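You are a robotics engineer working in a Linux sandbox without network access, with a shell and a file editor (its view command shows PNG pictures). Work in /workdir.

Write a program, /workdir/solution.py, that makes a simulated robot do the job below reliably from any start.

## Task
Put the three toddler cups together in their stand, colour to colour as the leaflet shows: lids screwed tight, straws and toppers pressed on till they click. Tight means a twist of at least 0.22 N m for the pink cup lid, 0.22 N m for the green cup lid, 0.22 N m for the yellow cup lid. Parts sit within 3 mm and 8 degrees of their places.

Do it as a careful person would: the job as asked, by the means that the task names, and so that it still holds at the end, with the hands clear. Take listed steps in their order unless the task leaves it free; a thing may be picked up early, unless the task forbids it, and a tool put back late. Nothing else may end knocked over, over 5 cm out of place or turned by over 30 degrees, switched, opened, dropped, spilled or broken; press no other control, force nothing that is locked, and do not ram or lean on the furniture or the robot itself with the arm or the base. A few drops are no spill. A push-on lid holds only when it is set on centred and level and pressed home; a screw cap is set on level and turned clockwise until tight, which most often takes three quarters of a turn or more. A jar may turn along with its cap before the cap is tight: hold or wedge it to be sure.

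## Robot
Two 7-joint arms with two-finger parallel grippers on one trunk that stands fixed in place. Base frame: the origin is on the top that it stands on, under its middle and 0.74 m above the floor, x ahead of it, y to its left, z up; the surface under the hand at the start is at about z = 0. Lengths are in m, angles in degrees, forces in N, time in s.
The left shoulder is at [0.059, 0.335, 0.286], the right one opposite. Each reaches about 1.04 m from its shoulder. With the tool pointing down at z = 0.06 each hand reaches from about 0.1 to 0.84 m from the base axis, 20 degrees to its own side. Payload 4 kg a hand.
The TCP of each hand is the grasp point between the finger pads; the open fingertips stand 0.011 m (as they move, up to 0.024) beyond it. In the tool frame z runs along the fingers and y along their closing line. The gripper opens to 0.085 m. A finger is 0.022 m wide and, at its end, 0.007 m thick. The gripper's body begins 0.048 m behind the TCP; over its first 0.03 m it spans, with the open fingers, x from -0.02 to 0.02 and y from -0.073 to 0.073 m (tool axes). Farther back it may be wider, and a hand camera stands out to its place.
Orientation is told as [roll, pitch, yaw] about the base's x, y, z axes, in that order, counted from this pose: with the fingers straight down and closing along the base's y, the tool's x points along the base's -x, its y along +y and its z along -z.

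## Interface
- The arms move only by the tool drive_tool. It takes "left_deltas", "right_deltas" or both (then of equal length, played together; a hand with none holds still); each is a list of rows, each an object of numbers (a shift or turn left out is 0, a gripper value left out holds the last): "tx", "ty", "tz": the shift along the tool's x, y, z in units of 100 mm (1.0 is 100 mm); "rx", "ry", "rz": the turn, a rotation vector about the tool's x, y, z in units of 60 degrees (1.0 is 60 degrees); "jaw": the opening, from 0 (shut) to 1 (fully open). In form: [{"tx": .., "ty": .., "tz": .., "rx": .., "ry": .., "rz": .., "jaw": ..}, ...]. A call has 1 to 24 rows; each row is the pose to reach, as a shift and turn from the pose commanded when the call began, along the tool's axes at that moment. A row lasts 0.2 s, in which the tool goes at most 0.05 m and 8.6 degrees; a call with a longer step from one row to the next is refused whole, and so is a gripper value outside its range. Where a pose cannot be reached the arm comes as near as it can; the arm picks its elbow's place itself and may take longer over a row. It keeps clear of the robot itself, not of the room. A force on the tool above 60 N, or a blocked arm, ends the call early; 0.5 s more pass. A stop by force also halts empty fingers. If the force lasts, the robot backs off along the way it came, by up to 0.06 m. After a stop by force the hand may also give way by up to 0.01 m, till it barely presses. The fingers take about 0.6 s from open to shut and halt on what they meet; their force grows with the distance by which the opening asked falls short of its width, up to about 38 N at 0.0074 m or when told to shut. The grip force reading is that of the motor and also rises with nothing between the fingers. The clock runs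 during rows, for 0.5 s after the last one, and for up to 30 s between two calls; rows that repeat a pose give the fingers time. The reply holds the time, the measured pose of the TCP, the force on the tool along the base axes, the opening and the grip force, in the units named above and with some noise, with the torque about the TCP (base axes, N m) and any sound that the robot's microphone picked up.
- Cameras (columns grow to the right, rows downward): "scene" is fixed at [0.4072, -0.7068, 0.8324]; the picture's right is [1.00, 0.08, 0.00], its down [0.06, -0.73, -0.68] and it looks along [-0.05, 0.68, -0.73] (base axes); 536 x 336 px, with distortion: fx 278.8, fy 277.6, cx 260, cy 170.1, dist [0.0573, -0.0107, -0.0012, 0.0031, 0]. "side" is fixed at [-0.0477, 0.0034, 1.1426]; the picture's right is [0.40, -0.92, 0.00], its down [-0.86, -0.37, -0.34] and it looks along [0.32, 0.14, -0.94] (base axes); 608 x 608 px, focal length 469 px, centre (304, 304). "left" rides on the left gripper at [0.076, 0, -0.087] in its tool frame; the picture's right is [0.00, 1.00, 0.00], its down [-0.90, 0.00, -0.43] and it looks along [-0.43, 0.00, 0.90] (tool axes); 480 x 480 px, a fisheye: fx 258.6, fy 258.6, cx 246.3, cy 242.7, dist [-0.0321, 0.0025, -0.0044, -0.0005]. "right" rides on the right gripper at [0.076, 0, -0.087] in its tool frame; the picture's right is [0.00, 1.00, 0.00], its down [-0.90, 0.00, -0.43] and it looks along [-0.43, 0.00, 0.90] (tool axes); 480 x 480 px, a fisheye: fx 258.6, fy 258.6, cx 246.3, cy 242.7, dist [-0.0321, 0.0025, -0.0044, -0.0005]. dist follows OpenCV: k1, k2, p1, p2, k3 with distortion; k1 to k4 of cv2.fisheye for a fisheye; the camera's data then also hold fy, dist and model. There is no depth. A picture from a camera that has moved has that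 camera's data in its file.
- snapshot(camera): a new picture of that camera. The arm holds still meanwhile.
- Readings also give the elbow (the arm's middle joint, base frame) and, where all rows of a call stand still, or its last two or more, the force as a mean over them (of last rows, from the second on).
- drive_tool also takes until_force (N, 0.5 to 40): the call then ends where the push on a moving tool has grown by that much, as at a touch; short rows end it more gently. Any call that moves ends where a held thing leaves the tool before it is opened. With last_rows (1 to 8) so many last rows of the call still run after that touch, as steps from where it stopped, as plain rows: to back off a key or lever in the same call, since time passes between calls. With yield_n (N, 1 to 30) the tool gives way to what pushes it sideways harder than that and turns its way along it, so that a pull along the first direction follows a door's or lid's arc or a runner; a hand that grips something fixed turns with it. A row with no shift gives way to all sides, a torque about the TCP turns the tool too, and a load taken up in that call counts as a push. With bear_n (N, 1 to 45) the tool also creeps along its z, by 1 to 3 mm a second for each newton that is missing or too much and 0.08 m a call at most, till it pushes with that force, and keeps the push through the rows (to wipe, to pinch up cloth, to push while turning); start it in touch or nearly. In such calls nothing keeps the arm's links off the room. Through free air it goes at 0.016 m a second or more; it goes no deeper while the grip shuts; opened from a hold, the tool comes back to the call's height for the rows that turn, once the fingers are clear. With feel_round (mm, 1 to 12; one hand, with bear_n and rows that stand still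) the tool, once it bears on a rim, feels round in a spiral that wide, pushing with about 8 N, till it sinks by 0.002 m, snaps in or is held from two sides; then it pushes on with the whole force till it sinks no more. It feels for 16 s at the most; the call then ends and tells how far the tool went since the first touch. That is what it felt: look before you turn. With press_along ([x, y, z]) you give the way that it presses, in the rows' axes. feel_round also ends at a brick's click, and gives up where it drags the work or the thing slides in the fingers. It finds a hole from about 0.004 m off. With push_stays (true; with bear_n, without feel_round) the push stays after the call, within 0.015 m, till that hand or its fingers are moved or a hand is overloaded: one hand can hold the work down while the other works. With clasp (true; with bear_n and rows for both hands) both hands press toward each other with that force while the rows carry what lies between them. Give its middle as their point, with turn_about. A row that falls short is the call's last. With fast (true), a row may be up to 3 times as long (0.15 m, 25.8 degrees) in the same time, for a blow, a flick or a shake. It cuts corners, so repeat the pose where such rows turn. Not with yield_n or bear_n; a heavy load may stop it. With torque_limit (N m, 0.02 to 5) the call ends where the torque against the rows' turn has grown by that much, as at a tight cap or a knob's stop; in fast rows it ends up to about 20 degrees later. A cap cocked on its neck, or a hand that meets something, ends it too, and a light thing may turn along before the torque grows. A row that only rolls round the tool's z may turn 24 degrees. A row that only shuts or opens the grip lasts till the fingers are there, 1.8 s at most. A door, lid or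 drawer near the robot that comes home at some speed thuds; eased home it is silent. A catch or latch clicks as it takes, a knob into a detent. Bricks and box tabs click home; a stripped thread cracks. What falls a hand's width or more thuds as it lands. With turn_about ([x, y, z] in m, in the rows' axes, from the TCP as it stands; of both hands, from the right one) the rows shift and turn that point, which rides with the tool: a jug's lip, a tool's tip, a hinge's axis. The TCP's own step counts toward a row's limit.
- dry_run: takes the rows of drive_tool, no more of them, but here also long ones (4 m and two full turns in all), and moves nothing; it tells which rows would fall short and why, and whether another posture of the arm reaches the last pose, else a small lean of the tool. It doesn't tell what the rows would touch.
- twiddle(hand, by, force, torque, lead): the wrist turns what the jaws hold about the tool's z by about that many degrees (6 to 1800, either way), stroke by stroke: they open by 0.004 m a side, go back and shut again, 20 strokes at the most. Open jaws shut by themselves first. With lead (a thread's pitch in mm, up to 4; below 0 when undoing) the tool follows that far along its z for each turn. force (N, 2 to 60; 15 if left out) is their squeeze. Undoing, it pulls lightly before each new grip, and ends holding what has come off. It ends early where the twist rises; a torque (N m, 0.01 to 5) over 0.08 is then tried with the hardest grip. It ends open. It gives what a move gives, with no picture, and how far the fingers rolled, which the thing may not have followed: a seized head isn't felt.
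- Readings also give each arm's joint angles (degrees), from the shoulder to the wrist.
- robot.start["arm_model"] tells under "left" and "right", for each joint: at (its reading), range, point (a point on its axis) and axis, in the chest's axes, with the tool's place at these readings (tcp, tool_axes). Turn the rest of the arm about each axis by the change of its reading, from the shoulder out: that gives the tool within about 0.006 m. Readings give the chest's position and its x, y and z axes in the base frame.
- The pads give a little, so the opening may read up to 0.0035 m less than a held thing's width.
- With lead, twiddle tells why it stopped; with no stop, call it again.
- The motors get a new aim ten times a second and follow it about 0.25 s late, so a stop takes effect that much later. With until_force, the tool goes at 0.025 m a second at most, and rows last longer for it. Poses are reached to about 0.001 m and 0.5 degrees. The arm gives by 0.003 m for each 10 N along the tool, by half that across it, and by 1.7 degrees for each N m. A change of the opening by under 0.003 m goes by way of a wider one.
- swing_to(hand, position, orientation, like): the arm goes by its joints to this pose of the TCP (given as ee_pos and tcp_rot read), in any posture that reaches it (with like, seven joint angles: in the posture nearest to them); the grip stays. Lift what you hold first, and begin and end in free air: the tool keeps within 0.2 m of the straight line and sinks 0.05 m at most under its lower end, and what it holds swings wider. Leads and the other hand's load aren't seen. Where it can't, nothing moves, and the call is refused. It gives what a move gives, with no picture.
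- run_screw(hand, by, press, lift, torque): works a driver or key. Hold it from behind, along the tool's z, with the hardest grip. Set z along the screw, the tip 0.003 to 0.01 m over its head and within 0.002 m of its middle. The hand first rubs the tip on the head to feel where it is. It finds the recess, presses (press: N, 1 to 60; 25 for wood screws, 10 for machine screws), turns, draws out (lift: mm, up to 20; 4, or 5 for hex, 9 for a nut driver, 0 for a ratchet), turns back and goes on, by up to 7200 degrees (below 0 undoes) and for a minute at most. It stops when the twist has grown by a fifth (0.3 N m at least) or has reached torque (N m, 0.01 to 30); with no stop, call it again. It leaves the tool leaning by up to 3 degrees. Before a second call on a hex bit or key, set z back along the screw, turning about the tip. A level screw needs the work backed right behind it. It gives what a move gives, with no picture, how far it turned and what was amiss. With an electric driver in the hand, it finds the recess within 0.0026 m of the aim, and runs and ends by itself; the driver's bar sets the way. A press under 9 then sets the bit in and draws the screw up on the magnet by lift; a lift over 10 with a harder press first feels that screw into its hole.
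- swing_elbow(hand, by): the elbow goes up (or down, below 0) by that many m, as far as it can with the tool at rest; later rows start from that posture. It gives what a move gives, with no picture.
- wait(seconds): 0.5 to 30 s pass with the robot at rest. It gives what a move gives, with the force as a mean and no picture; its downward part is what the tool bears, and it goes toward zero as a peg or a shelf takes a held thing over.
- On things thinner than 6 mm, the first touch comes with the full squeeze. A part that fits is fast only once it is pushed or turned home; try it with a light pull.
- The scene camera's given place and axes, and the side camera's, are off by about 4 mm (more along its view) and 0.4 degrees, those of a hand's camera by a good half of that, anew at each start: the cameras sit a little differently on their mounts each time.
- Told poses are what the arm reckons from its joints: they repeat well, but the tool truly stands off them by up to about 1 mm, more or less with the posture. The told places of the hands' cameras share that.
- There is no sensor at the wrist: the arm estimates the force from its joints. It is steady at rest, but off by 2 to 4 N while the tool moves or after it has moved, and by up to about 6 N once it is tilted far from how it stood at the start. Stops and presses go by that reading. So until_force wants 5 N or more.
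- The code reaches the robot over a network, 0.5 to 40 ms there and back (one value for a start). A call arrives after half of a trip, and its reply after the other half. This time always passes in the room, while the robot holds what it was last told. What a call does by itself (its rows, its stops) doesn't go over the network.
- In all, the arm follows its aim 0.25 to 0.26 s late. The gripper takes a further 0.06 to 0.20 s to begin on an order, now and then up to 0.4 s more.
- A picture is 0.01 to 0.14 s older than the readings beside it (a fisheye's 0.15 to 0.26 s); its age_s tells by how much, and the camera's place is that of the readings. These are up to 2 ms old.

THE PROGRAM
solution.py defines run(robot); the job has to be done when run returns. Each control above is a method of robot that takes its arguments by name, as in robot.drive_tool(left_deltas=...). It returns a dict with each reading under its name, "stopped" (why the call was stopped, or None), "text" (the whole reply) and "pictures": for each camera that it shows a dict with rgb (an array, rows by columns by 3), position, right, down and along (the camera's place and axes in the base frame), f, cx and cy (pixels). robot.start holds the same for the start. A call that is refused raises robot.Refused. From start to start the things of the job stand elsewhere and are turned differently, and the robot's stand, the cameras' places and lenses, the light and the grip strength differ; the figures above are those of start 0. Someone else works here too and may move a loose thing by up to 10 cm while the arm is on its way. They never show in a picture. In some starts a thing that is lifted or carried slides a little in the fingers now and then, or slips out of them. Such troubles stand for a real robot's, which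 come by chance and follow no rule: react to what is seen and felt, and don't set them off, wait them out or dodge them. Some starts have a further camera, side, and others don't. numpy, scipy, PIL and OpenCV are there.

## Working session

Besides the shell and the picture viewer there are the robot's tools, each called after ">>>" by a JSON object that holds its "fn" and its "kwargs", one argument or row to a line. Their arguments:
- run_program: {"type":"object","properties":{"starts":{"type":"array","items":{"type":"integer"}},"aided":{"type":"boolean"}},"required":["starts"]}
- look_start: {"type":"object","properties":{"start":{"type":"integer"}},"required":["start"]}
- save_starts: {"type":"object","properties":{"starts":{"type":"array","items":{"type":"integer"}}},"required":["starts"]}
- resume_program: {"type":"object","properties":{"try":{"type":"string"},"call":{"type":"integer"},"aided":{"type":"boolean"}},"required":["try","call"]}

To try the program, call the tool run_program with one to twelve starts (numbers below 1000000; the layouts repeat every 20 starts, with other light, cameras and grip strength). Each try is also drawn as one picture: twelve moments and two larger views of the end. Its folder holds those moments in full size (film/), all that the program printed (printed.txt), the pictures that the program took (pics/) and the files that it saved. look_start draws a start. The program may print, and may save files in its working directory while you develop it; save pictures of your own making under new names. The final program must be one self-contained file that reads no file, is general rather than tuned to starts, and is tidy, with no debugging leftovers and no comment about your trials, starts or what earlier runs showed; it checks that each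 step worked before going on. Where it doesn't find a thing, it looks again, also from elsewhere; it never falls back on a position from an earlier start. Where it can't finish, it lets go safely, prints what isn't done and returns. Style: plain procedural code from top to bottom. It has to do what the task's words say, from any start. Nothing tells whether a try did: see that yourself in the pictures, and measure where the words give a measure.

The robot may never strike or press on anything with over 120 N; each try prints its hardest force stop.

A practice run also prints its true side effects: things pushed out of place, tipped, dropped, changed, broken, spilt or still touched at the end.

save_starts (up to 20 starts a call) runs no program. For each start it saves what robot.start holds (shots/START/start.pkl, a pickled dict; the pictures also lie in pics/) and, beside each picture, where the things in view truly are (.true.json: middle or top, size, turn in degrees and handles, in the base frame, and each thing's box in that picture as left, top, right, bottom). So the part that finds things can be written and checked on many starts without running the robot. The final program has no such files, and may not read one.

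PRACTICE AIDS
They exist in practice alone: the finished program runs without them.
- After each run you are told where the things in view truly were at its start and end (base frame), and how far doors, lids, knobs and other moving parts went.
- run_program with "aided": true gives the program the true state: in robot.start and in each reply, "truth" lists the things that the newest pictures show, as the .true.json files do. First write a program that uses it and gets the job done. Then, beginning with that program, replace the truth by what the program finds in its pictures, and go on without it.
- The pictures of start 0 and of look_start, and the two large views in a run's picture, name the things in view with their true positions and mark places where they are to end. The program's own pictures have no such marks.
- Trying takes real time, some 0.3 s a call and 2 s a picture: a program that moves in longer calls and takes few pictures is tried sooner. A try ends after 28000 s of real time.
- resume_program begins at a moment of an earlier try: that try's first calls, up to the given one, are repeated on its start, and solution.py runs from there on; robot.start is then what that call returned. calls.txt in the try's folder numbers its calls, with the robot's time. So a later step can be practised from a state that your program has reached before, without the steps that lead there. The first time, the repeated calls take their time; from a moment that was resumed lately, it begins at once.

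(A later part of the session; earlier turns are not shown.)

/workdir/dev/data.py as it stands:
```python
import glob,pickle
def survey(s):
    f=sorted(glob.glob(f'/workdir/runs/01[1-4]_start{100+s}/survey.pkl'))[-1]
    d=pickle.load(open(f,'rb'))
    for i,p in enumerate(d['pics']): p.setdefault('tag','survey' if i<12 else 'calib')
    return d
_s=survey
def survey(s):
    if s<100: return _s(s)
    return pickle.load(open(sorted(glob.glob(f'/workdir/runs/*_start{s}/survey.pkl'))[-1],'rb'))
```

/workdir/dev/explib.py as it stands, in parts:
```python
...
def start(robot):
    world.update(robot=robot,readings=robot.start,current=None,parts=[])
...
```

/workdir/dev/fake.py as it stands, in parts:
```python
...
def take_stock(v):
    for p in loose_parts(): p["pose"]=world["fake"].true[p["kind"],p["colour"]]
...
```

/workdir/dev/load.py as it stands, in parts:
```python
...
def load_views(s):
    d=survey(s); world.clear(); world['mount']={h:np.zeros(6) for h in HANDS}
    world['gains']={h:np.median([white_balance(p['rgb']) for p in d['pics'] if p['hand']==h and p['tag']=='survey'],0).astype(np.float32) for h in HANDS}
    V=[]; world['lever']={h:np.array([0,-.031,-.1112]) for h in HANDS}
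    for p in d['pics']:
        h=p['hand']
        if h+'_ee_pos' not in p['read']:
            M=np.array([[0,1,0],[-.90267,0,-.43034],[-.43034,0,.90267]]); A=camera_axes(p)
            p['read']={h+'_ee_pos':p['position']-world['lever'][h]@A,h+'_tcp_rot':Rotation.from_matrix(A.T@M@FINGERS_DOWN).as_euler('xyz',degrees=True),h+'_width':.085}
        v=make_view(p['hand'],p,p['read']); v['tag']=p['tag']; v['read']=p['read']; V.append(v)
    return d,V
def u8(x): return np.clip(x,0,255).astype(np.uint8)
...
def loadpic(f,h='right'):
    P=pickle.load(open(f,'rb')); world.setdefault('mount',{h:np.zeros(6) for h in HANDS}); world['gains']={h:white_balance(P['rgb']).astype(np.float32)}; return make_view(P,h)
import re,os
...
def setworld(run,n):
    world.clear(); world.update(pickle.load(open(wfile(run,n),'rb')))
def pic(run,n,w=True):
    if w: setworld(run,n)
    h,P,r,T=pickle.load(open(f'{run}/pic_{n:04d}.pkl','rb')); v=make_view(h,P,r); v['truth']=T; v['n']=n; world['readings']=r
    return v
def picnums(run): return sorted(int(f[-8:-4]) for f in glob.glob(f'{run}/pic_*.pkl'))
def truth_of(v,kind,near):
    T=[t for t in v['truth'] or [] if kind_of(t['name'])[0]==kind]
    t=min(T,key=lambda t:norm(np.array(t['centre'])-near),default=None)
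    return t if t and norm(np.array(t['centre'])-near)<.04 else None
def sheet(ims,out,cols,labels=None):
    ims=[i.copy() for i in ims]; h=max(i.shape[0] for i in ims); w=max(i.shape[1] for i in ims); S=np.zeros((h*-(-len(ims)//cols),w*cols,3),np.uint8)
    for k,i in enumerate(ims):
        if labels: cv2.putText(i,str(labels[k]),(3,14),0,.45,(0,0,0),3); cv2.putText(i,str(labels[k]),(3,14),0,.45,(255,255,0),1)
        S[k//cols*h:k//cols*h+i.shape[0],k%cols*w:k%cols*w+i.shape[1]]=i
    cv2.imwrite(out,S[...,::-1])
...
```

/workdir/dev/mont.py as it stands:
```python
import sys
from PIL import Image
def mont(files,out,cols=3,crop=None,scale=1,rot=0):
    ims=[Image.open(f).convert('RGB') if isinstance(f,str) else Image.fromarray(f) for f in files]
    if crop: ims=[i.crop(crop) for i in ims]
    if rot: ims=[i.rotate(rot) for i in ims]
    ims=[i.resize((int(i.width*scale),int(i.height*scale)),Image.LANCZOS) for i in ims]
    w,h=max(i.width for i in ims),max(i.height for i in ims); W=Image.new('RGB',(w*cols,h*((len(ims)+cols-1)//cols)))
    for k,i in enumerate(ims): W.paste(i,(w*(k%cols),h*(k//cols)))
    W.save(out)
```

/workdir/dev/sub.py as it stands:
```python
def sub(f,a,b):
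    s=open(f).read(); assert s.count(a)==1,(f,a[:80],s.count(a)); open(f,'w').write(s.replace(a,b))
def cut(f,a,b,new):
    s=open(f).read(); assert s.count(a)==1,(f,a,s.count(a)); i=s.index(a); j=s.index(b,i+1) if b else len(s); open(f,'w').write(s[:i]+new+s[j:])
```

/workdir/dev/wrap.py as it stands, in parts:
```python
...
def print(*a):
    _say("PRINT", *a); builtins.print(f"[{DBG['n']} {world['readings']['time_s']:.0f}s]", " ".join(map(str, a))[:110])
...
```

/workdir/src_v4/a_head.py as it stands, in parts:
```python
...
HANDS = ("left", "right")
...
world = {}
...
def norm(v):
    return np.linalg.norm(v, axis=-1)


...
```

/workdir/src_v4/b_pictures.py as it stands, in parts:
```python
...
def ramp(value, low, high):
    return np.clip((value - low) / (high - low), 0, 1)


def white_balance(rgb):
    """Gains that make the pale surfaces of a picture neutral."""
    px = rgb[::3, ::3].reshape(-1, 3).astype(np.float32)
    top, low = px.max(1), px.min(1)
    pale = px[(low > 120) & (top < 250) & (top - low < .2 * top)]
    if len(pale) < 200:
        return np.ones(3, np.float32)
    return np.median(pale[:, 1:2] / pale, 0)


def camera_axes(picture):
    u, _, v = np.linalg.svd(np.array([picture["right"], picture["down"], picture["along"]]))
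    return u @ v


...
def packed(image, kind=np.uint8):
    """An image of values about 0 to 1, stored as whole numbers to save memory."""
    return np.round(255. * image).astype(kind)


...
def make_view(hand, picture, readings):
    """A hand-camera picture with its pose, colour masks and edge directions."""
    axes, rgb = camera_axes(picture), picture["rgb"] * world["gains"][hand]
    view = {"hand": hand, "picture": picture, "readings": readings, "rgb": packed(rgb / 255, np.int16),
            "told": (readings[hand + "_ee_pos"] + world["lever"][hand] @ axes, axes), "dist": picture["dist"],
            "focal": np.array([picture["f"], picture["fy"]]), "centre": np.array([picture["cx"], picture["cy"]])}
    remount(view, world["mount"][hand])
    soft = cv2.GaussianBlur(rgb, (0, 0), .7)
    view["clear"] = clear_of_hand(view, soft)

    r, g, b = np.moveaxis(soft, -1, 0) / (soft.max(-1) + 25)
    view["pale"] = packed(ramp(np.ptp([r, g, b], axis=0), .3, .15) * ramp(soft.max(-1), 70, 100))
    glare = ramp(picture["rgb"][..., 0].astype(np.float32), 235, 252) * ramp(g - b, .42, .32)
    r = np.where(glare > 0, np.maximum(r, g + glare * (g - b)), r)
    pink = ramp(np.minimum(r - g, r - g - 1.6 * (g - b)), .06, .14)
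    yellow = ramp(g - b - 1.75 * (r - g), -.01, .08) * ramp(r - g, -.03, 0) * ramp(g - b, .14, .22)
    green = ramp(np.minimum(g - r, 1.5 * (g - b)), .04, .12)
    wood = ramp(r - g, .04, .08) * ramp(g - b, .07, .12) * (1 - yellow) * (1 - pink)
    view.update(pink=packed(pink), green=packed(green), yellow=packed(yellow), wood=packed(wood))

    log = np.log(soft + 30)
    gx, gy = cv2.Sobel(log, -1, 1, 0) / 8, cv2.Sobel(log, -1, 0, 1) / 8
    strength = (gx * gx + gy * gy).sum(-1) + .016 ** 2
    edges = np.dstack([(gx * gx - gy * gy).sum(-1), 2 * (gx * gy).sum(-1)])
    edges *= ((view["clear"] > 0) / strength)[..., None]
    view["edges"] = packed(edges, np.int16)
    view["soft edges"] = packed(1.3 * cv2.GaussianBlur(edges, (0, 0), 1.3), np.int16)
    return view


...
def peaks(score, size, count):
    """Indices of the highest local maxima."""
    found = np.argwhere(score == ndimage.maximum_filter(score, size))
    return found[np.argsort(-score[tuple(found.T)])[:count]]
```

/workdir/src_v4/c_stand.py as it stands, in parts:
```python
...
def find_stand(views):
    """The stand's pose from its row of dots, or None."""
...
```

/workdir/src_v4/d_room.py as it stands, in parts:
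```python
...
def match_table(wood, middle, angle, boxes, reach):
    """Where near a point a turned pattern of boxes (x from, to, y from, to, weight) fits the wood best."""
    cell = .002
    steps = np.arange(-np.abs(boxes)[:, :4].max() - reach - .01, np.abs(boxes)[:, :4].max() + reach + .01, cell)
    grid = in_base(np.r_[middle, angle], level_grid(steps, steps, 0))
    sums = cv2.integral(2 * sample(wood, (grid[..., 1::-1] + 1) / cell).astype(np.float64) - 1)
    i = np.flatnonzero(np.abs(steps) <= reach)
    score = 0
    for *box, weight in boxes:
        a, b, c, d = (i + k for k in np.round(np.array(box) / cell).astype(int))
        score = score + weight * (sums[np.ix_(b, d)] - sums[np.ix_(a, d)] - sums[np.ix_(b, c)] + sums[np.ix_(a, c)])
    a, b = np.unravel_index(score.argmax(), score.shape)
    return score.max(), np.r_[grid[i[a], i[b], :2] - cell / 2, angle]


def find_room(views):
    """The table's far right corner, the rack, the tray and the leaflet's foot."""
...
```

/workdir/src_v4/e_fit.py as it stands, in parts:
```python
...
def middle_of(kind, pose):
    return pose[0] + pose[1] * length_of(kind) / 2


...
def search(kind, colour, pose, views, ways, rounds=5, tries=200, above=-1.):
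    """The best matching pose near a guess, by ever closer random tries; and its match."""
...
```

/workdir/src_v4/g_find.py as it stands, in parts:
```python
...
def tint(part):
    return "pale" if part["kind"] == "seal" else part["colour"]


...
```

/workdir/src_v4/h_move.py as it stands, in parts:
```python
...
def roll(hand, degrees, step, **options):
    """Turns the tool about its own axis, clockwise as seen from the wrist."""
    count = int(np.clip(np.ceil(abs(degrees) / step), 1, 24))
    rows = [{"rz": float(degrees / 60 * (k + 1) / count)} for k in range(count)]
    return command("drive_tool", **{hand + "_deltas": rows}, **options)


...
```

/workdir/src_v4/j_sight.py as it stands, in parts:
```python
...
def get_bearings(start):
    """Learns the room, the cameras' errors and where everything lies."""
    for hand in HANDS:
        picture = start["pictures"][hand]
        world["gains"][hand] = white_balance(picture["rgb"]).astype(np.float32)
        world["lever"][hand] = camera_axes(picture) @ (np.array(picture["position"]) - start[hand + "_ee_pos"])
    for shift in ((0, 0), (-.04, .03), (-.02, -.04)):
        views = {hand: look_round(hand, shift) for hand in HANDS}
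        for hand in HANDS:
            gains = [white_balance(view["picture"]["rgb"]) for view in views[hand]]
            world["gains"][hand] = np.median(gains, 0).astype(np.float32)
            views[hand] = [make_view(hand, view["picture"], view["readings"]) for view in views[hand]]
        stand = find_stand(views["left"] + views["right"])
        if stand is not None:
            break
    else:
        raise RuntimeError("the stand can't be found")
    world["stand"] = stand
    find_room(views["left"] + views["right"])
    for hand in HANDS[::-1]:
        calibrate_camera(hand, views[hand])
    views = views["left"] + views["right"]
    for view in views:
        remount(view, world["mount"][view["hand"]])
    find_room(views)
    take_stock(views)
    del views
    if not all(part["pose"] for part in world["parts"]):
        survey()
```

View /workdir/v/a3.png

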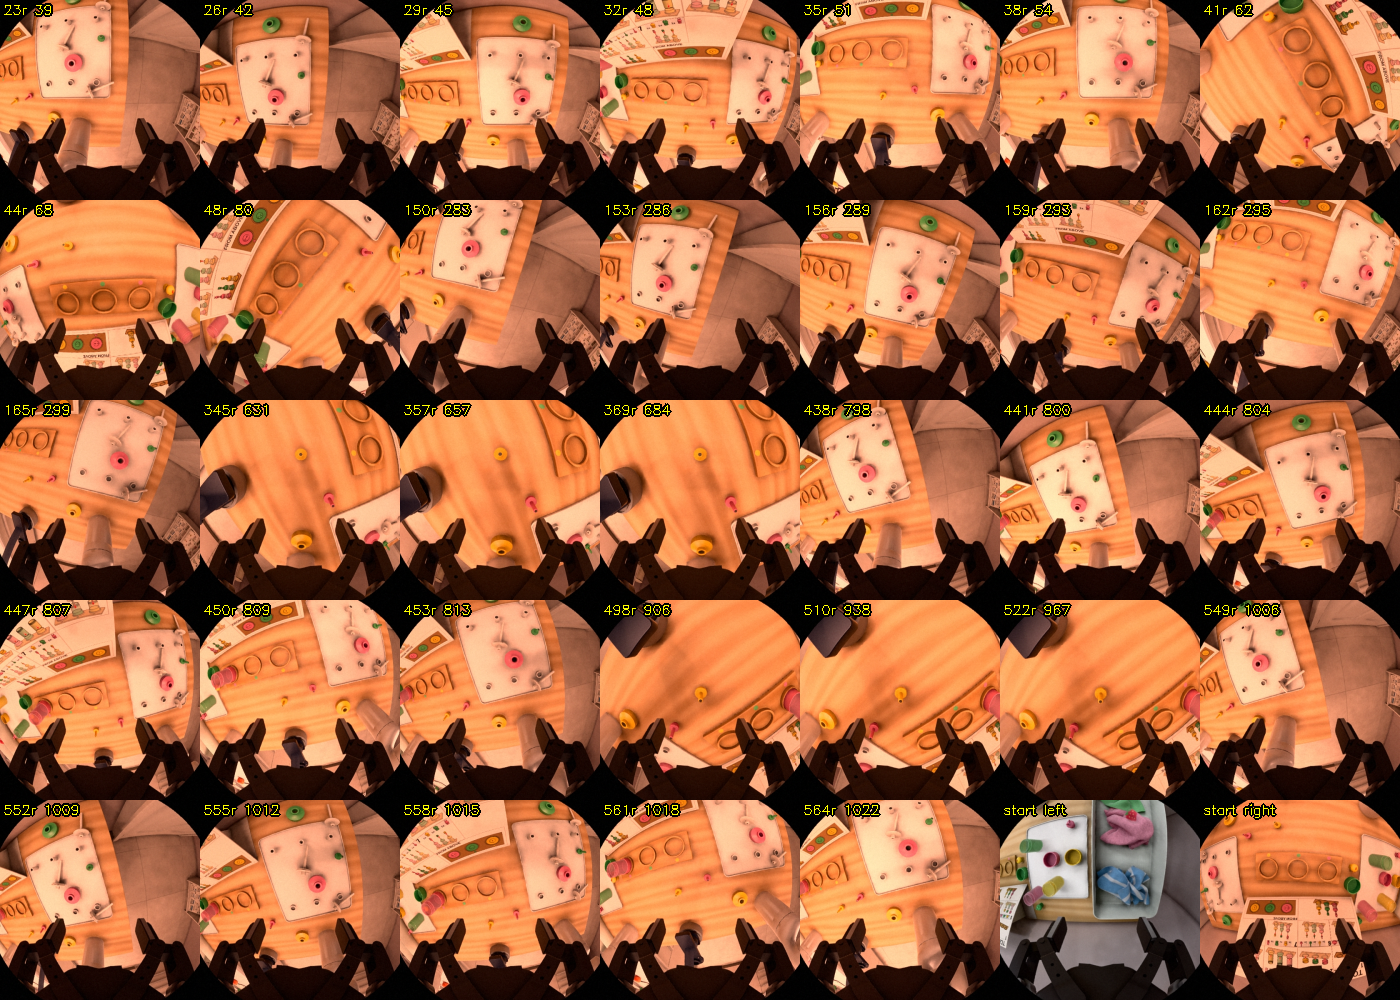

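```bash
cd /workdir; export OMP_NUM_THREADS=1 OPENBLAS_NUM_THREADS=1; cat > dev/a4.py <<'E'
exec(open('dev/load.py').read())
S={}
for run in sorted(glob.glob('runs/0[12][389]_*')):
    N=picnums(run)[:12]
    if len(N)<12: continue
    for n in N:
        h,P,r,T=pickle.load(open(f'{run}/pic_{n:04d}.pkl','rb')); S.setdefault(run[5:]+h[0],[]).append(P['rgb'])
for s in list(range(0,20))+list(range(1000,1200)):
    for h in HANDS:
        f=f'shots/{s}/pics/000_{h}.png'
        if os.path.exists(f): S[f'{s}{h[0]}']=[cv2.imread(f)[...,::-1].copy()]
pickle.dump(S,open('v/cams.pkl','wb'))
ims=[];L=[]
for k in ['023_start307r','1031r','1021r','1014r','1032l','1013l','1020l','1037r','023_start300l','023_start300r','019_start213l','019_start206r']:
    px=np.concatenate([p[::3,::3].reshape(-1,3) for p in S[k]]).astype(float); px=px[(px.min(1)>40)&(px.max(1)<250)]
    t=np.log(px[:,[0,2]]/px[:,1:2]); H=np.histogram2d(t[:,1],t[:,0],bins=[np.arange(-1.2,.4,.01),np.arange(-.4,.8,.01)])[0]
    im=u8(np.dstack([255*(H/H.max())**.4]*3)); im[120,:,0]=255; im[:,40,0]=255; ims.append(cv2.resize(im,None,fx=2,fy=2,interpolation=0)); L.append(k)
sheet(ims,'v/a4.png',6,L)
E
python3 dev/a4.py
```

```text
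(no output)
```

View /workdir/v/a4.png

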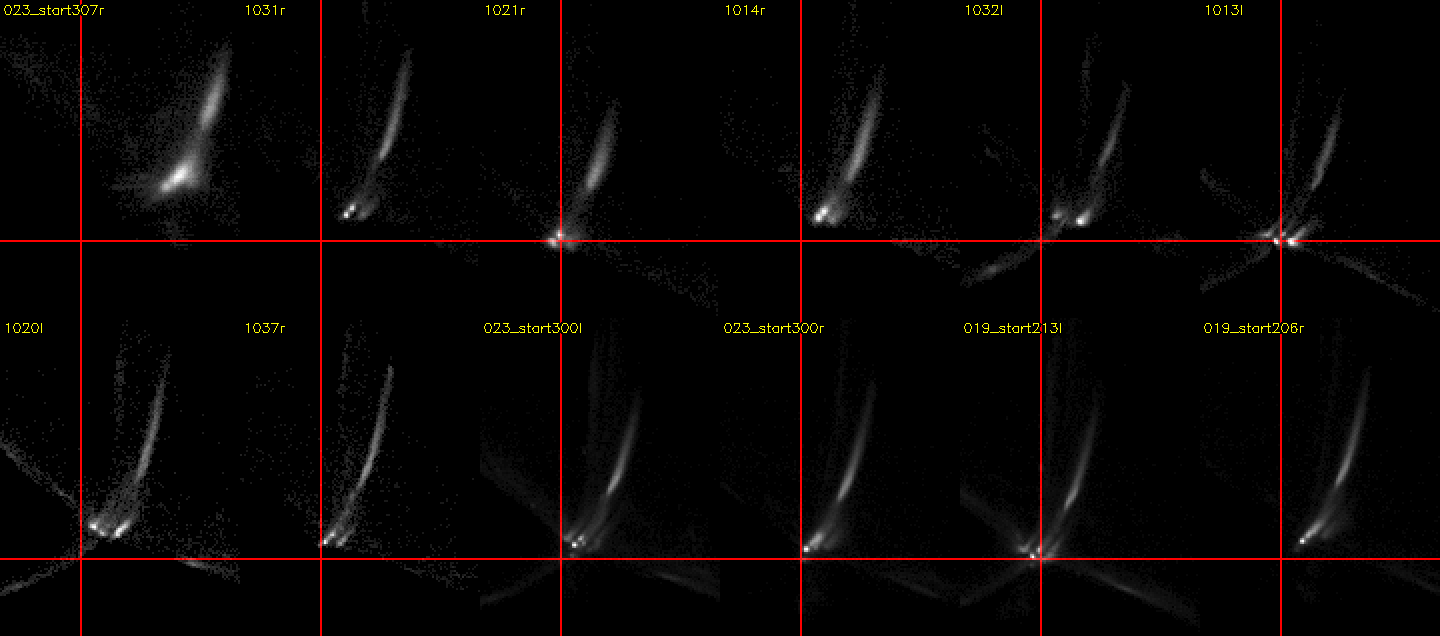

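```bash
cd /workdir; export OMP_NUM_THREADS=1 OPENBLAS_NUM_THREADS=1; cat > dev/a5.py <<'E'
exec(open('dev/load.py').read())
S=pickle.load(open('v/cams.pkl','rb'))
ims=[];L=[]
for ch in (0,2):
  for k in ['023_start307r','023_start307l','019_start206r','023_start300r','1031r']:
    px=np.concatenate([cv2.GaussianBlur(p,(0,0),1)[::2,::2].reshape(-1,3) for p in S[k]]).astype(float)
    H=np.histogram2d(px[:,ch],px[:,1],bins=[np.arange(257)-.5]*2)[0][::-1]
    im=u8(np.dstack([255*np.clip(H/np.percentile(H[H>0],99),0,1)**.5]*3)).copy(); cv2.line(im,(0,255),(255,0),(255,0,0)); ims.append(im); L.append(k+' '+'RGB'[ch])
sheet(ims,'v/a5.png',5,L)
E
python3 dev/a5.py
```

```text
(no output)
```

View /workdir/v/a5.png

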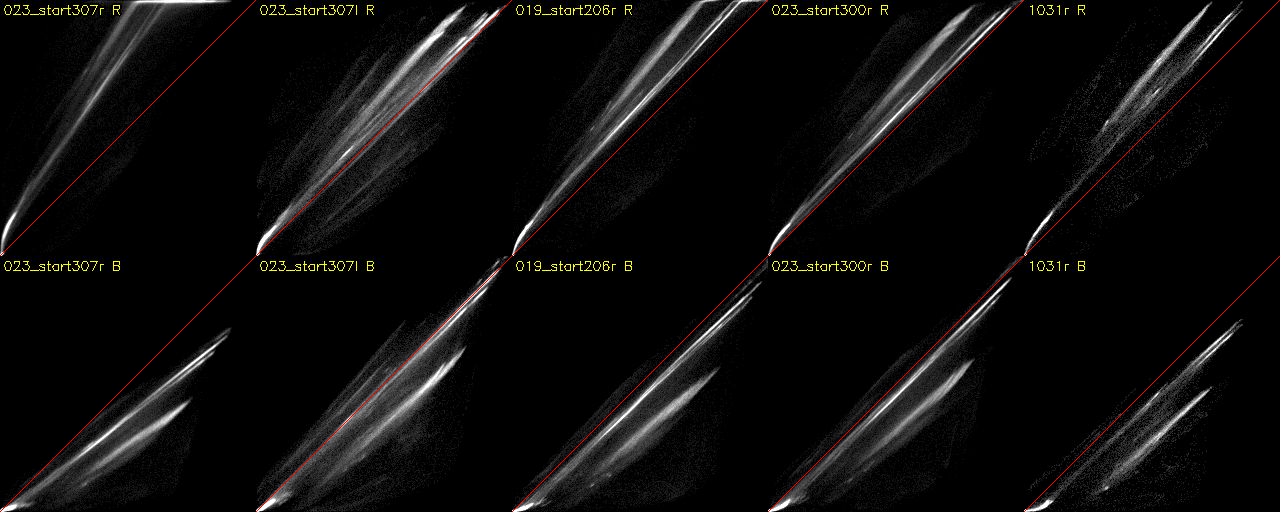

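```bash
cd /workdir; export OMP_NUM_THREADS=1 OPENBLAS_NUM_THREADS=1; cat > dev/a6.py <<'E'
exec(open('dev/load.py').read())
old=white_balance
def wb(pictures):
    px = np.concatenate([cv2.blur(rgb, (3, 3))[::4, ::4].reshape(-1, 3) for rgb in pictures]).astype(np.float32)
    px = px[(px.min(1) > 45) & (px.max(1) < 250)]
    tints = np.log(px[:, [0, 2]] / px[:, 1:2])
    counts = np.histogram2d(*tints.T, bins=300, range=[(-1.5, 1.5)] * 2)[0]
    both = ndimage.gaussian_filter(counts, 4) * np.roll(ndimage.gaussian_filter(counts, (5, 10)), (-19, 38), (0, 1))
    neutral = np.array(np.unravel_index(both.argmax(), both.shape)) / 100 - 1.5
    first=neutral
    pale = px[norm(tints - neutral) < .15]
    pale = pale[pale[:, 1] > np.median(pale[:, 1])]
    return np.median(pale[:, 1:2] / pale, 0), np.percentile(pale[:,1],80), first
S=pickle.load(open('v/cams.pkl','rb')); rows=[]; bad=0; tot=0
for k,P in S.items():
    g,l,f=wb(P); o=np.median([old(p) for p in P],0)
    e=[]
    for c in ([1.5,1,.75],[.7,1,1.4],[.8,1.1,.8],[1.15,.85,1.15],[.6,.6,.6],[1.3,1.3,1.3]):
        c=np.array(c); g2=wb([u8(p*c) for p in P])[0]; e.append(np.abs(np.log(g2*c/c[1]/g)).max())
    lap=np.median([np.median(np.abs(cv2.Laplacian(p[100:300,100:380,1].astype(np.float32),-1))) for p in P])
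    sharp=np.median([np.percentile(np.abs(cv2.Sobel(p[...,1].astype(np.float32),-1,1,0))/8,99.7)/l for p in P])
    rows.append((k,g,o,l,max(e),lap,sharp,np.argmax(e)))
A=np.array([[*r[1][[0,2]],*r[2][[0,2]],*r[3:]] for r in rows]); multi=np.array(['start' in r[0] for r in rows])
print('diff to old',np.percentile(A[:,:2]-A[:,2:4],[1,10,50,90,99],axis=0))
print('level',np.percentile(A[:,4],[0,2,10,50,90,100]),'noise',np.percentile(A[:,6],[0,10,50,90,98,100]),'sharp',np.percentile(A[:,7],[0,2,10,50,90,100]))
print('level multi',np.percentile(A[multi,4],[0,2,10,50,90,100]),'noise',np.percentile(A[multi,6],[0,10,50,90,98,100]),'sharp',np.percentile(A[multi,7],[0,2,10,50,90,100]))
print('synthetic err multi',np.percentile(A[multi,5],[50,90,100]),'single',np.percentile(A[~multi,5],[50,90,98,100]))
for name,col,sg in (('red',0,1),('dark',4,1),('bright',4,-1),('noisy',6,-1),('blur',7,1),('err',5,-1)):
    print(name,[(rows[i][0],round(A[i,col],2)) for i in np.argsort(sg*A[:,col])[:7]])
E
python3 dev/a6.py 2>&1 | sed 's/np.float64//g'
```

```text
diff to old [[-0.106  -0.012 ]
 [-0.0063 -0.0069]
 [ 0.001   0.0025]
 [ 0.0106  0.0122]
 [ 0.0232  0.0528]]
level [149.   171.74 192.   216.5  233.   240.  ] noise [2. 2. 3. 6. 7. 7.] sharp [0.1764 0.198  0.212  0.2652 0.3103 0.3774]
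level multi [152.   178.34 204.6  224.5  236.   238.  ] noise [2.   2.   3.   5.05 6.   6.  ] sharp [0.1764 0.1963 0.2079 0.2599 0.3012 0.3774]
synthetic err multi [0.0354 0.0474 0.2501] single [0.0283 0.0699 0.0802 0.0883]
red [('023_start307r', (0.62)), ('1032l', (0.82)), ('1031r', (0.86)), ('14r', (0.88)), ('019_start206r', (0.89)), ('5r', (0.89)), ('018_start14r', (0.89))]
dark [('1021r', (149.0)), ('023_start307r', (152.0)), ('1001l', (166.0)), ('1001r', (170.0)), ('1007r', (173.0)), ('019_start213r', (176.0)), ('1007l', (180.0))]
bright [('1034r', (240.0)), ('1038l', (240.0)), ('023_start311l', (238.0)), ('019_start215l', (238.0)), ('023_start314l', (237.0)), ('10r', (237.0)), ('018_start10l', (237.0))]
noisy [('1005r', (7.0)), ('15l', (7.0)), ('13r', (7.0)), ('5r', (7.0)), ('1018r', (7.0)), ('1023l', (7.0)), ('1014r', (7.0))]
blur [('019_start218r', (0.18)), ('8r', (0.19)), ('023_start305r', (0.2)), ('1006l', (0.2)), ('018_start8r', (0.2)), ('1016l', (0.2)), ('1031l', (0.2))]
err [('023_start307r', (0.25)), ('1019l', (0.09)), ('1020l', (0.08)), ('1003l', (0.08)), ('1032l', (0.08)), ('1014l', (0.08)), ('1009l', (0.07))]
```

>>> {"fn": "save_starts", "kwargs": {
  "starts": [1040,1041,1042,1043,1044,1045,1046,1047,1048,1049,1050,1051,1052,1053,1054,1055,1056,1057,1058,1059]
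}}

```text
shots/1040: start.pkl, pics/000_scene.true.json, pics/000_right.true.json, pics/000_left.true.json, pics/000_side.true.json
shots/1041: start.pkl, pics/000_scene.true.json, pics/000_right.true.json, pics/000_left.true.json, pics/000_side.true.json
shots/1042: start.pkl, pics/000_scene.true.json, pics/000_right.true.json, pics/000_left.true.json, pics/000_side.true.json
shots/1043: start.pkl, pics/000_scene.true.json, pics/000_right.true.json, pics/000_left.true.json, pics/000_side.true.json
shots/1044: start.pkl, pics/000_scene.true.json, pics/000_right.true.json, pics/000_left.true.json, pics/000_side.true.json
shots/1045: start.pkl, pics/000_scene.true.json, pics/000_right.true.json, pics/000_left.true.json, pics/000_side.true.json
shots/1046: start.pkl, pics/000_scene.true.json, pics/000_right.true.json, pics/000_left.true.json, pics/000_side.true.json
shots/1047: start.pkl, pics/000_scene.true.json, pics/000_right.true.json, pics/000_left.true.json, pics/000_side.true.json
shots/1048: start.pkl, pics/000_scene.true.json, pics/000_right.true.json, pics/000_left.true.json, pics/000_side.true.json
shots/1049: start.pkl, pics/000_scene.true.json, pics/000_right.true.json, pics/000_left.true.json, pics/000_side.true.json
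shots/1050: start.pkl, pics/000_scene.true.json, pics/000_right.true.json, pics/000_left.true.json, pics/000_side.true.json
shots/1051: start.pkl, pics/000_scene.true.json, pics/000_right.true.json, pics/000_left.true.json, pics/000_side.true.json
shots/1052: start.pkl, pics/000_scene.true.json, pics/000_right.true.json, pics/000_left.true.json, pics/000_side.true.json
shots/1053: start.pkl, pics/000_scene.true.json, pics/000_right.true.json, pics/000_left.true.json, pics/000_side.true.json
shots/1054: start.pkl, pics/000_scene.true.json, pics/000_right.true.json, pics/000_left.true.json, pics/000_side.true.json
shots/1055: start.pkl, pics/000_scene.true.json, pics/000_right.true.json, pics/000_left.true.json, pics/000_side.true.json
shots/1056: start.pkl, pics/000_scene.true.json, pics/000_right.true.json, pics/000_left.true.json, pics/000_side.true.json
shots/1057: start.pkl, pics/000_scene.true.json, pics/000_right.true.json, pics/000_left.true.json, pics/000_side.true.json
shots/1058: start.pkl, pics/000_scene.true.json, pics/000_right.true.json, pics/000_left.true.json, pics/000_side.true.json
shots/1059: start.pkl, pics/000_scene.true.json, pics/000_right.true.json, pics/000_left.true.json, pics/000_side.true.json
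```

>>> {"fn": "save_starts", "kwargs": {
  "starts": [1060,1061,1062,1063,1064,1065,1066,1067,1068,1069,1070,1071,1072,1073,1074,1075,1076,1077,1078,1079]
}}

```text
shots/1060: start.pkl, pics/000_scene.true.json, pics/000_right.true.json, pics/000_left.true.json, pics/000_side.true.json
shots/1061: start.pkl, pics/000_scene.true.json, pics/000_right.true.json, pics/000_left.true.json, pics/000_side.true.json
shots/1062: start.pkl, pics/000_scene.true.json, pics/000_right.true.json, pics/000_left.true.json, pics/000_side.true.json
shots/1063: start.pkl, pics/000_scene.true.json, pics/000_right.true.json, pics/000_left.true.json, pics/000_side.true.json
shots/1064: start.pkl, pics/000_scene.true.json, pics/000_right.true.json, pics/000_left.true.json, pics/000_side.true.json
shots/1065: start.pkl, pics/000_scene.true.json, pics/000_right.true.json, pics/000_left.true.json, pics/000_side.true.json
shots/1066: start.pkl, pics/000_scene.true.json, pics/000_right.true.json, pics/000_left.true.json, pics/000_side.true.json
shots/1067: start.pkl, pics/000_scene.true.json, pics/000_right.true.json, pics/000_left.true.json, pics/000_side.true.json
shots/1068: start.pkl, pics/000_scene.true.json, pics/000_right.true.json, pics/000_left.true.json, pics/000_side.true.json
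shots/1069: start.pkl, pics/000_scene.true.json, pics/000_right.true.json, pics/000_left.true.json, pics/000_side.true.json
shots/1070: start.pkl, pics/000_scene.true.json, pics/000_right.true.json, pics/000_left.true.json, pics/000_side.true.json
shots/1071: start.pkl, pics/000_scene.true.json, pics/000_right.true.json, pics/000_left.true.json, pics/000_side.true.json
shots/1072: start.pkl, pics/000_scene.true.json, pics/000_right.true.json, pics/000_left.true.json, pics/000_side.true.json
shots/1073: start.pkl, pics/000_scene.true.json, pics/000_right.true.json, pics/000_left.true.json, pics/000_side.true.json
shots/1074: start.pkl, pics/000_scene.true.json, pics/000_right.true.json, pics/000_left.true.json, pics/000_side.true.json
shots/1075: start.pkl, pics/000_scene.true.json, pics/000_right.true.json, pics/000_left.true.json, pics/000_side.true.json
shots/1076: start.pkl, pics/000_scene.true.json, pics/000_right.true.json, pics/000_left.true.json, pics/000_side.true.json
shots/1077: start.pkl, pics/000_scene.true.json, pics/000_right.true.json, pics/000_left.true.json, pics/000_side.true.json
shots/1078: start.pkl, pics/000_scene.true.json, pics/000_right.true.json, pics/000_left.true.json, pics/000_side.true.json
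shots/1079: start.pkl, pics/000_scene.true.json, pics/000_right.true.json, pics/000_left.true.json, pics/000_side.true.json
```

```bash
cd /workdir; export OMP_NUM_THREADS=1 OPENBLAS_NUM_THREADS=1; python3 - <<'E'
exec(open('dev/sub.py').read())
f='src/b_pictures.py'
cut(f,'def white_balance(rgb):','def camera_axes','''def white_balance(pictures):
    """Gains that make the pale surfaces neutral; under any colour cast they lie a set way from the wood's tint."""
    px = np.concatenate([cv2.blur(picture["rgb"], (3, 3))[::4, ::4].reshape(-1, 3) for picture in pictures])
    px = px[(px.min(1) > 45) & (px.max(1) < 250)].astype(np.float32)
    tints = np.log(px[:, [0, 2]] / px[:, 1:2])
    counts = np.histogram2d(*tints.T, bins=300, range=[(-1.5, 1.5)] * 2)[0]
    wood = np.roll(ndimage.gaussian_filter(counts, (5, 10)), (-19, 38), (0, 1))
    neutral = peaks(ndimage.gaussian_filter(counts, 4) * wood, 9, 1)[0] / 100 - 1.5
    pale = px[norm(tints - neutral) < .15]
    pale = pale[pale[:, 1] >= np.median(pale[:, 1])]
    return np.median(pale[:, 1:2] / pale, 0)


''')
f='src/j_sight.py'
sub(f,'''white_balance(picture["rgb"]).astype(np.float32)
        world["lever"]''','''white_balance([picture])
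        world["lever"]''')
sub(f,'''            gains = [white_balance(view["picture"]["rgb"]) for view in views[hand]]
            world["gains"][hand] = np.median(gains, 0).astype(np.float32)
''','''            world["gains"][hand] = white_balance([view["picture"] for view in views[hand]] + [start["pictures"][hand]])
''')
f='dev/load.py'
sub(f,"np.median([white_balance(p['rgb']) for p in d['pics'] if p['hand']==h and p['tag']=='survey'],0).astype(np.float32)","white_balance([p for p in d['pics'] if p['hand']==h and p['tag']=='survey'])")
sub(f,"white_balance(P['rgb']).astype(np.float32)","white_balance([P])")
E
cat dev/z6.py; cat > dev/a7.py <<'E'
exec(open('dev/load.py').read())
run='runs/023_start307'; N=picnums(run)[:12]; ims=[]; L=[]
setworld(run,58); g=white_balance([pic(run,n,False)['picture'] for n in N[6:]]); print(g); world['gains']['right']=g
for n in [N[7],N[9],48]:
    v=pic(run,n,False); ims+= [u8(v['rgb']), u8(np.dstack([v['pale']]*3)), u8(np.dstack([v['pink']*1.+v['yellow'],v['green']*1.+v['yellow'],v['wood']*.5]))]; L+=[n,'pale','col']
sheet(ims,'v/a1.png',3,L)
E
python3 dev/a7.py
```

```text
exec(open('dev/load.py').read())
import resource
rss=lambda: resource.getrusage(resource.RUSAGE_SELF).ru_maxrss//1024
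print('rss',rss())
def inspect(p): print('   inspect',p['kind'],p['score'])
# surveys after trouble
for run in ['runs/018_start%d'%s for s in map(int,sys.argv[1:])]:
    L=open(run+'/log.txt').read().splitlines(); N=picnums(run)
    for i,l in enumerate(L):
        if '--- SURVEY' not in l: continue
        a=int(l[1:].split()[0]); e=next(m for m in L[i:] if ' stock ' in m); b=int(e[1:].split()[0])
        setworld(run,a); V=[pic(run,k,False) for k in N if a<k<=b]
        for p in world['parts']: p['carried']=p['tries']>0
        for p in loose_parts(): p['pose']=None
        world['doubted']=[]; t0=time.time(); take_stock(V); T=[t for v in V for t in v['truth']]
        def err(p):
            t=truth_of({'truth':T},p['kind'],middle_of(p['kind'],p['pose'])); return '?' if not t else round(1000*norm(t['centre']-middle_of(p['kind'],p['pose'])))
        print(run,a,f'{time.time()-t0:.0f}s rss',rss(),' '.join(f"{p['colour'][0]}{p['kind']}:"+('MISSING' if not p['pose'] else f"{p['score']:.2f}/{err(p)}") for p in loose_parts()),flush=True); del V
[0.6244 1.     1.3556]
```

View /workdir/v/a1.png

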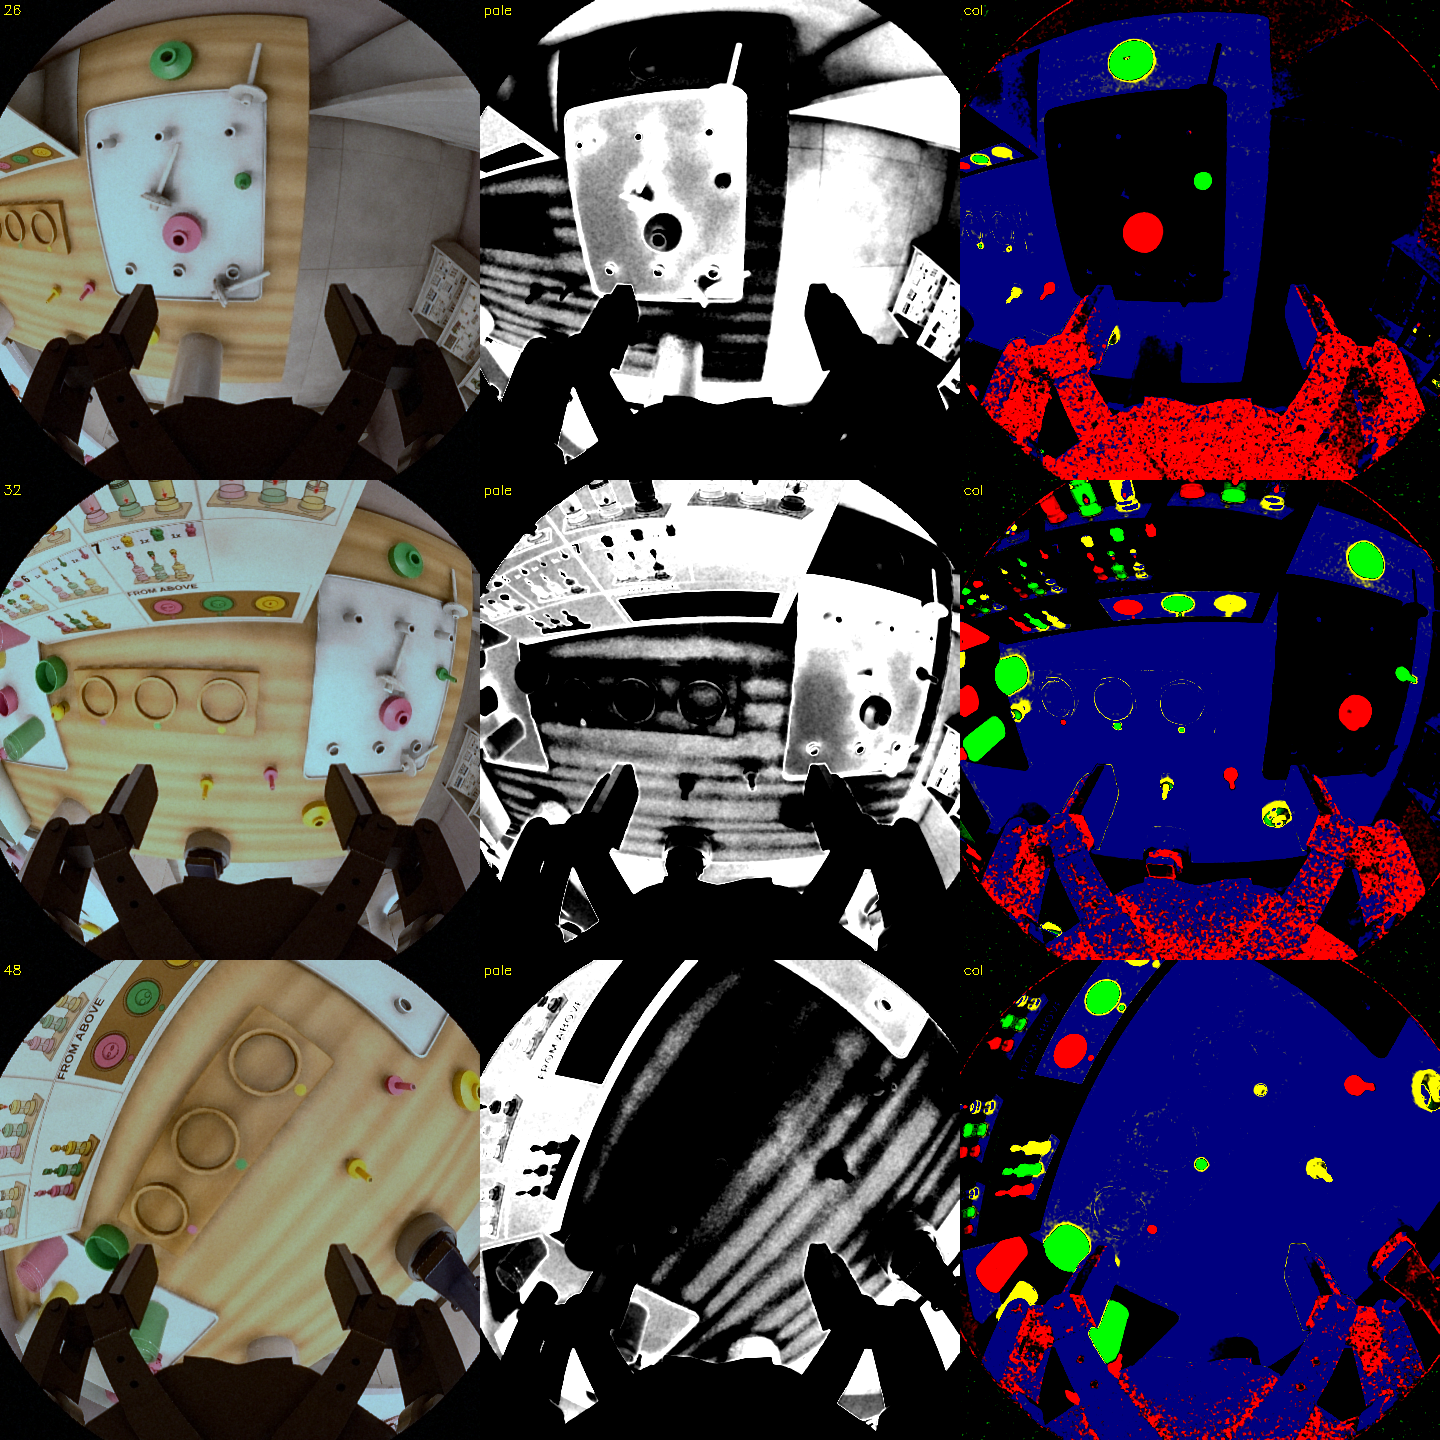

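```bash
cd /workdir; export OMP_NUM_THREADS=1 OPENBLAS_NUM_THREADS=1; python3 - <<'E'
exec(open('dev/sub.py').read())
f='src/b_pictures.py'
cut(f,'''    r, g, b = np.moveaxis(soft, -1, 0) / (soft.max(-1) + 25)''','''    pink = ramp(''','''    r, g, b = np.moveaxis(soft, -1, 0) / (soft.max(-1) + 25)
    glare = ramp(np.moveaxis(picture["rgb"], -1, 0).astype(np.float32), 235, 252)   # such a channel is truly higher
    g, b = g + glare[1] * np.maximum(b - g, 0), b + glare[2] * np.maximum(g - b, 0)
    r = np.where(glare[0] > 0, np.maximum(r, g + glare[0] * (g - b) * (1 - .8 * ramp(g - b, .32, .42))), r)
    view["pale"] = packed(ramp(np.ptp([r, g, b], axis=0), .3, .15) * ramp(soft.max(-1), 70, 100))
''')
E
python3 dev/a7.py; cat > dev/a9.py <<'E'
"""replay first surveys: a9.py [cast r,g,b] RUN..."""
exec(open('dev/load.py').read())
def inspect(p): p['insp']=1
args=sys.argv[1:]; cast=None
if ',' in args[0]: cast=np.array(eval(args.pop(0)))
for run in args:
    first=int(re.search(r'world_(\d+)',sorted(glob.glob(run+'/world_*'))[0]).group(1)); N=[n for n in picnums(run) if n<=first]
    setworld(run,0); R=[pickle.load(open(f'{run}/pic_{n:04d}.pkl','rb')) for n in N]; T=[t for r in R for t in r[3] or []]; R=R[:12]
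    if cast is not None:
        for r in R: r[1]['rgb']=u8(r[1]['rgb']*cast)
    was={k:world.pop(k) for k in ('stand','corner','leaflet','trays')}; P0=[dict(p) for p in world['parts']]
    for h in HANDS: world['gains'][h]=white_balance([r[1] for r in R if r[0]==h])
    for p in world['parts']: p.update(pose=None,carried=False)
    world['doubted']=[]; V=[make_view(*r[:3]) for r in R]; t0=time.time(); st=find_stand(V)
    if st is None: print(run,'NO STAND'); continue
    world['stand']=st; find_room(V); take_stock(V)
    d=max(np.abs(np.ravel(world[k])-np.ravel(was[k]))[[0,1]].max() for k in was); out=[]
    for p in world['parts']:
        nm=p['colour'][0]+p['kind']
        if not p['pose']: out.append(nm+':MISSING'); continue
        m=middle_of(p['kind'],p['pose']); t=truth_of({'truth':T},p['kind'],m)
        if not t:
            q=min((norm(m-middle_of(q['kind'],q['pose'])) for q in P0 if q['kind']==p['kind'] and q['pose']),default=1)
            if q>.008 or p['colour']!='yellow' or p['kind']=='seal': out.append(f"{nm}:?{p['score']:.2f}")
        elif norm(t['centre']-m)>(.016 if p['kind']=='seal' else .012) or p['score']<.42: out.append(f"{nm}:{p['score']:.2f}/{1000*norm(t['centre']-m):.0f}mm")
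    print(run[5:],f"{time.time()-t0:.0f}s room {d*1000:.0f}mm mean {np.mean([p['score'] for p in world['parts'] if p['pose']]):.3f} (was {np.mean([p['score'] for p in P0 if p['pose']]):.3f}, missing {sum(not p['pose'] for p in P0)})",' '.join(out),flush=True); del V,R
E
(python3 dev/a9.py runs/023_* runs/018_start{3,5,8,10} > v/a9a.txt 2>&1 & python3 dev/a9.py runs/019_* runs/018_start{11,12,14,17} > v/a9b.txt 2>&1; wait); cat v/a9a.txt v/a9b.txt
```

```text
[0.6244 1.     1.3556]
023_start300 33s room 0mm mean 0.774 (was 0.777, missing 0) 
023_start302 36s room 2mm mean 0.782 (was 0.781, missing 0) gseal:?0.52 yseal:?0.51
023_start304 36s room 2mm mean 0.787 (was 0.785, missing 0) gseal:?0.53
023_start305 37s room 2mm mean 0.778 (was 0.777, missing 0) yseal:?0.55
023_start307 36s room 92mm mean 0.801 (was 0.755, missing 4) yseal:0.41/2mm ylid:?0.84
023_start310 27s room 2mm mean 0.769 (was 0.771, missing 0) 
023_start311 24s room 0mm mean 0.794 (was 0.799, missing 0) gseal:?0.56
023_start314 29s room 0mm mean 0.787 (was 0.794, missing 0) yseal:?0.46
023_start317 27s room 0mm mean 0.779 (was 0.778, missing 0) yseal:?0.45
018_start3 30s room 2mm mean 0.773 (was 0.766, missing 0) gseal:?0.53
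018_start5 26s room 0mm mean 0.778 (was 0.778, missing 0) 
018_start8 25s room 0mm mean 0.780 (was 0.771, missing 0) gseal:?0.49
018_start10 22s room 2mm mean 0.764 (was 0.766, missing 0) gseal:?0.52
019_start201 35s room 0mm mean 0.786 (was 0.782, missing 0) gseal:?0.57
019_start203 39s room 2mm mean 0.755 (was 0.758, missing 0) 
019_start206 38s room 2mm mean 0.786 (was 0.784, missing 0) 
019_start208 40s room 2mm mean 0.776 (was 0.785, missing 0) gseal:?0.47
019_start209 36s room 2mm mean 0.778 (was 0.781, missing 0) 
019_start213 29s room 0mm mean 0.780 (was 0.781, missing 0) 
019_start215 28s room 0mm mean 0.765 (was 0.764, missing 0) pseal:?0.58
019_start216 28s room 2mm mean 0.765 (was 0.769, missing 0) 
019_start218 25s room 2mm mean 0.754 (was 0.755, missing 0) 
019_start219 27s room 0mm mean 0.807 (was 0.815, missing 0) yseal:?0.47
018_start11 23s room 0mm mean 0.810 (was 0.805, missing 0) pseal:?0.59
018_start12 23s room 2mm mean 0.773 (was 0.773, missing 0) yseal:?0.49
018_start14 24s room 2mm mean 0.770 (was 0.770, missing 0) yseal:?0.36
018_start17 21s room 2mm mean 0.797 (was 0.792, missing 0) gseal:?0.54
```

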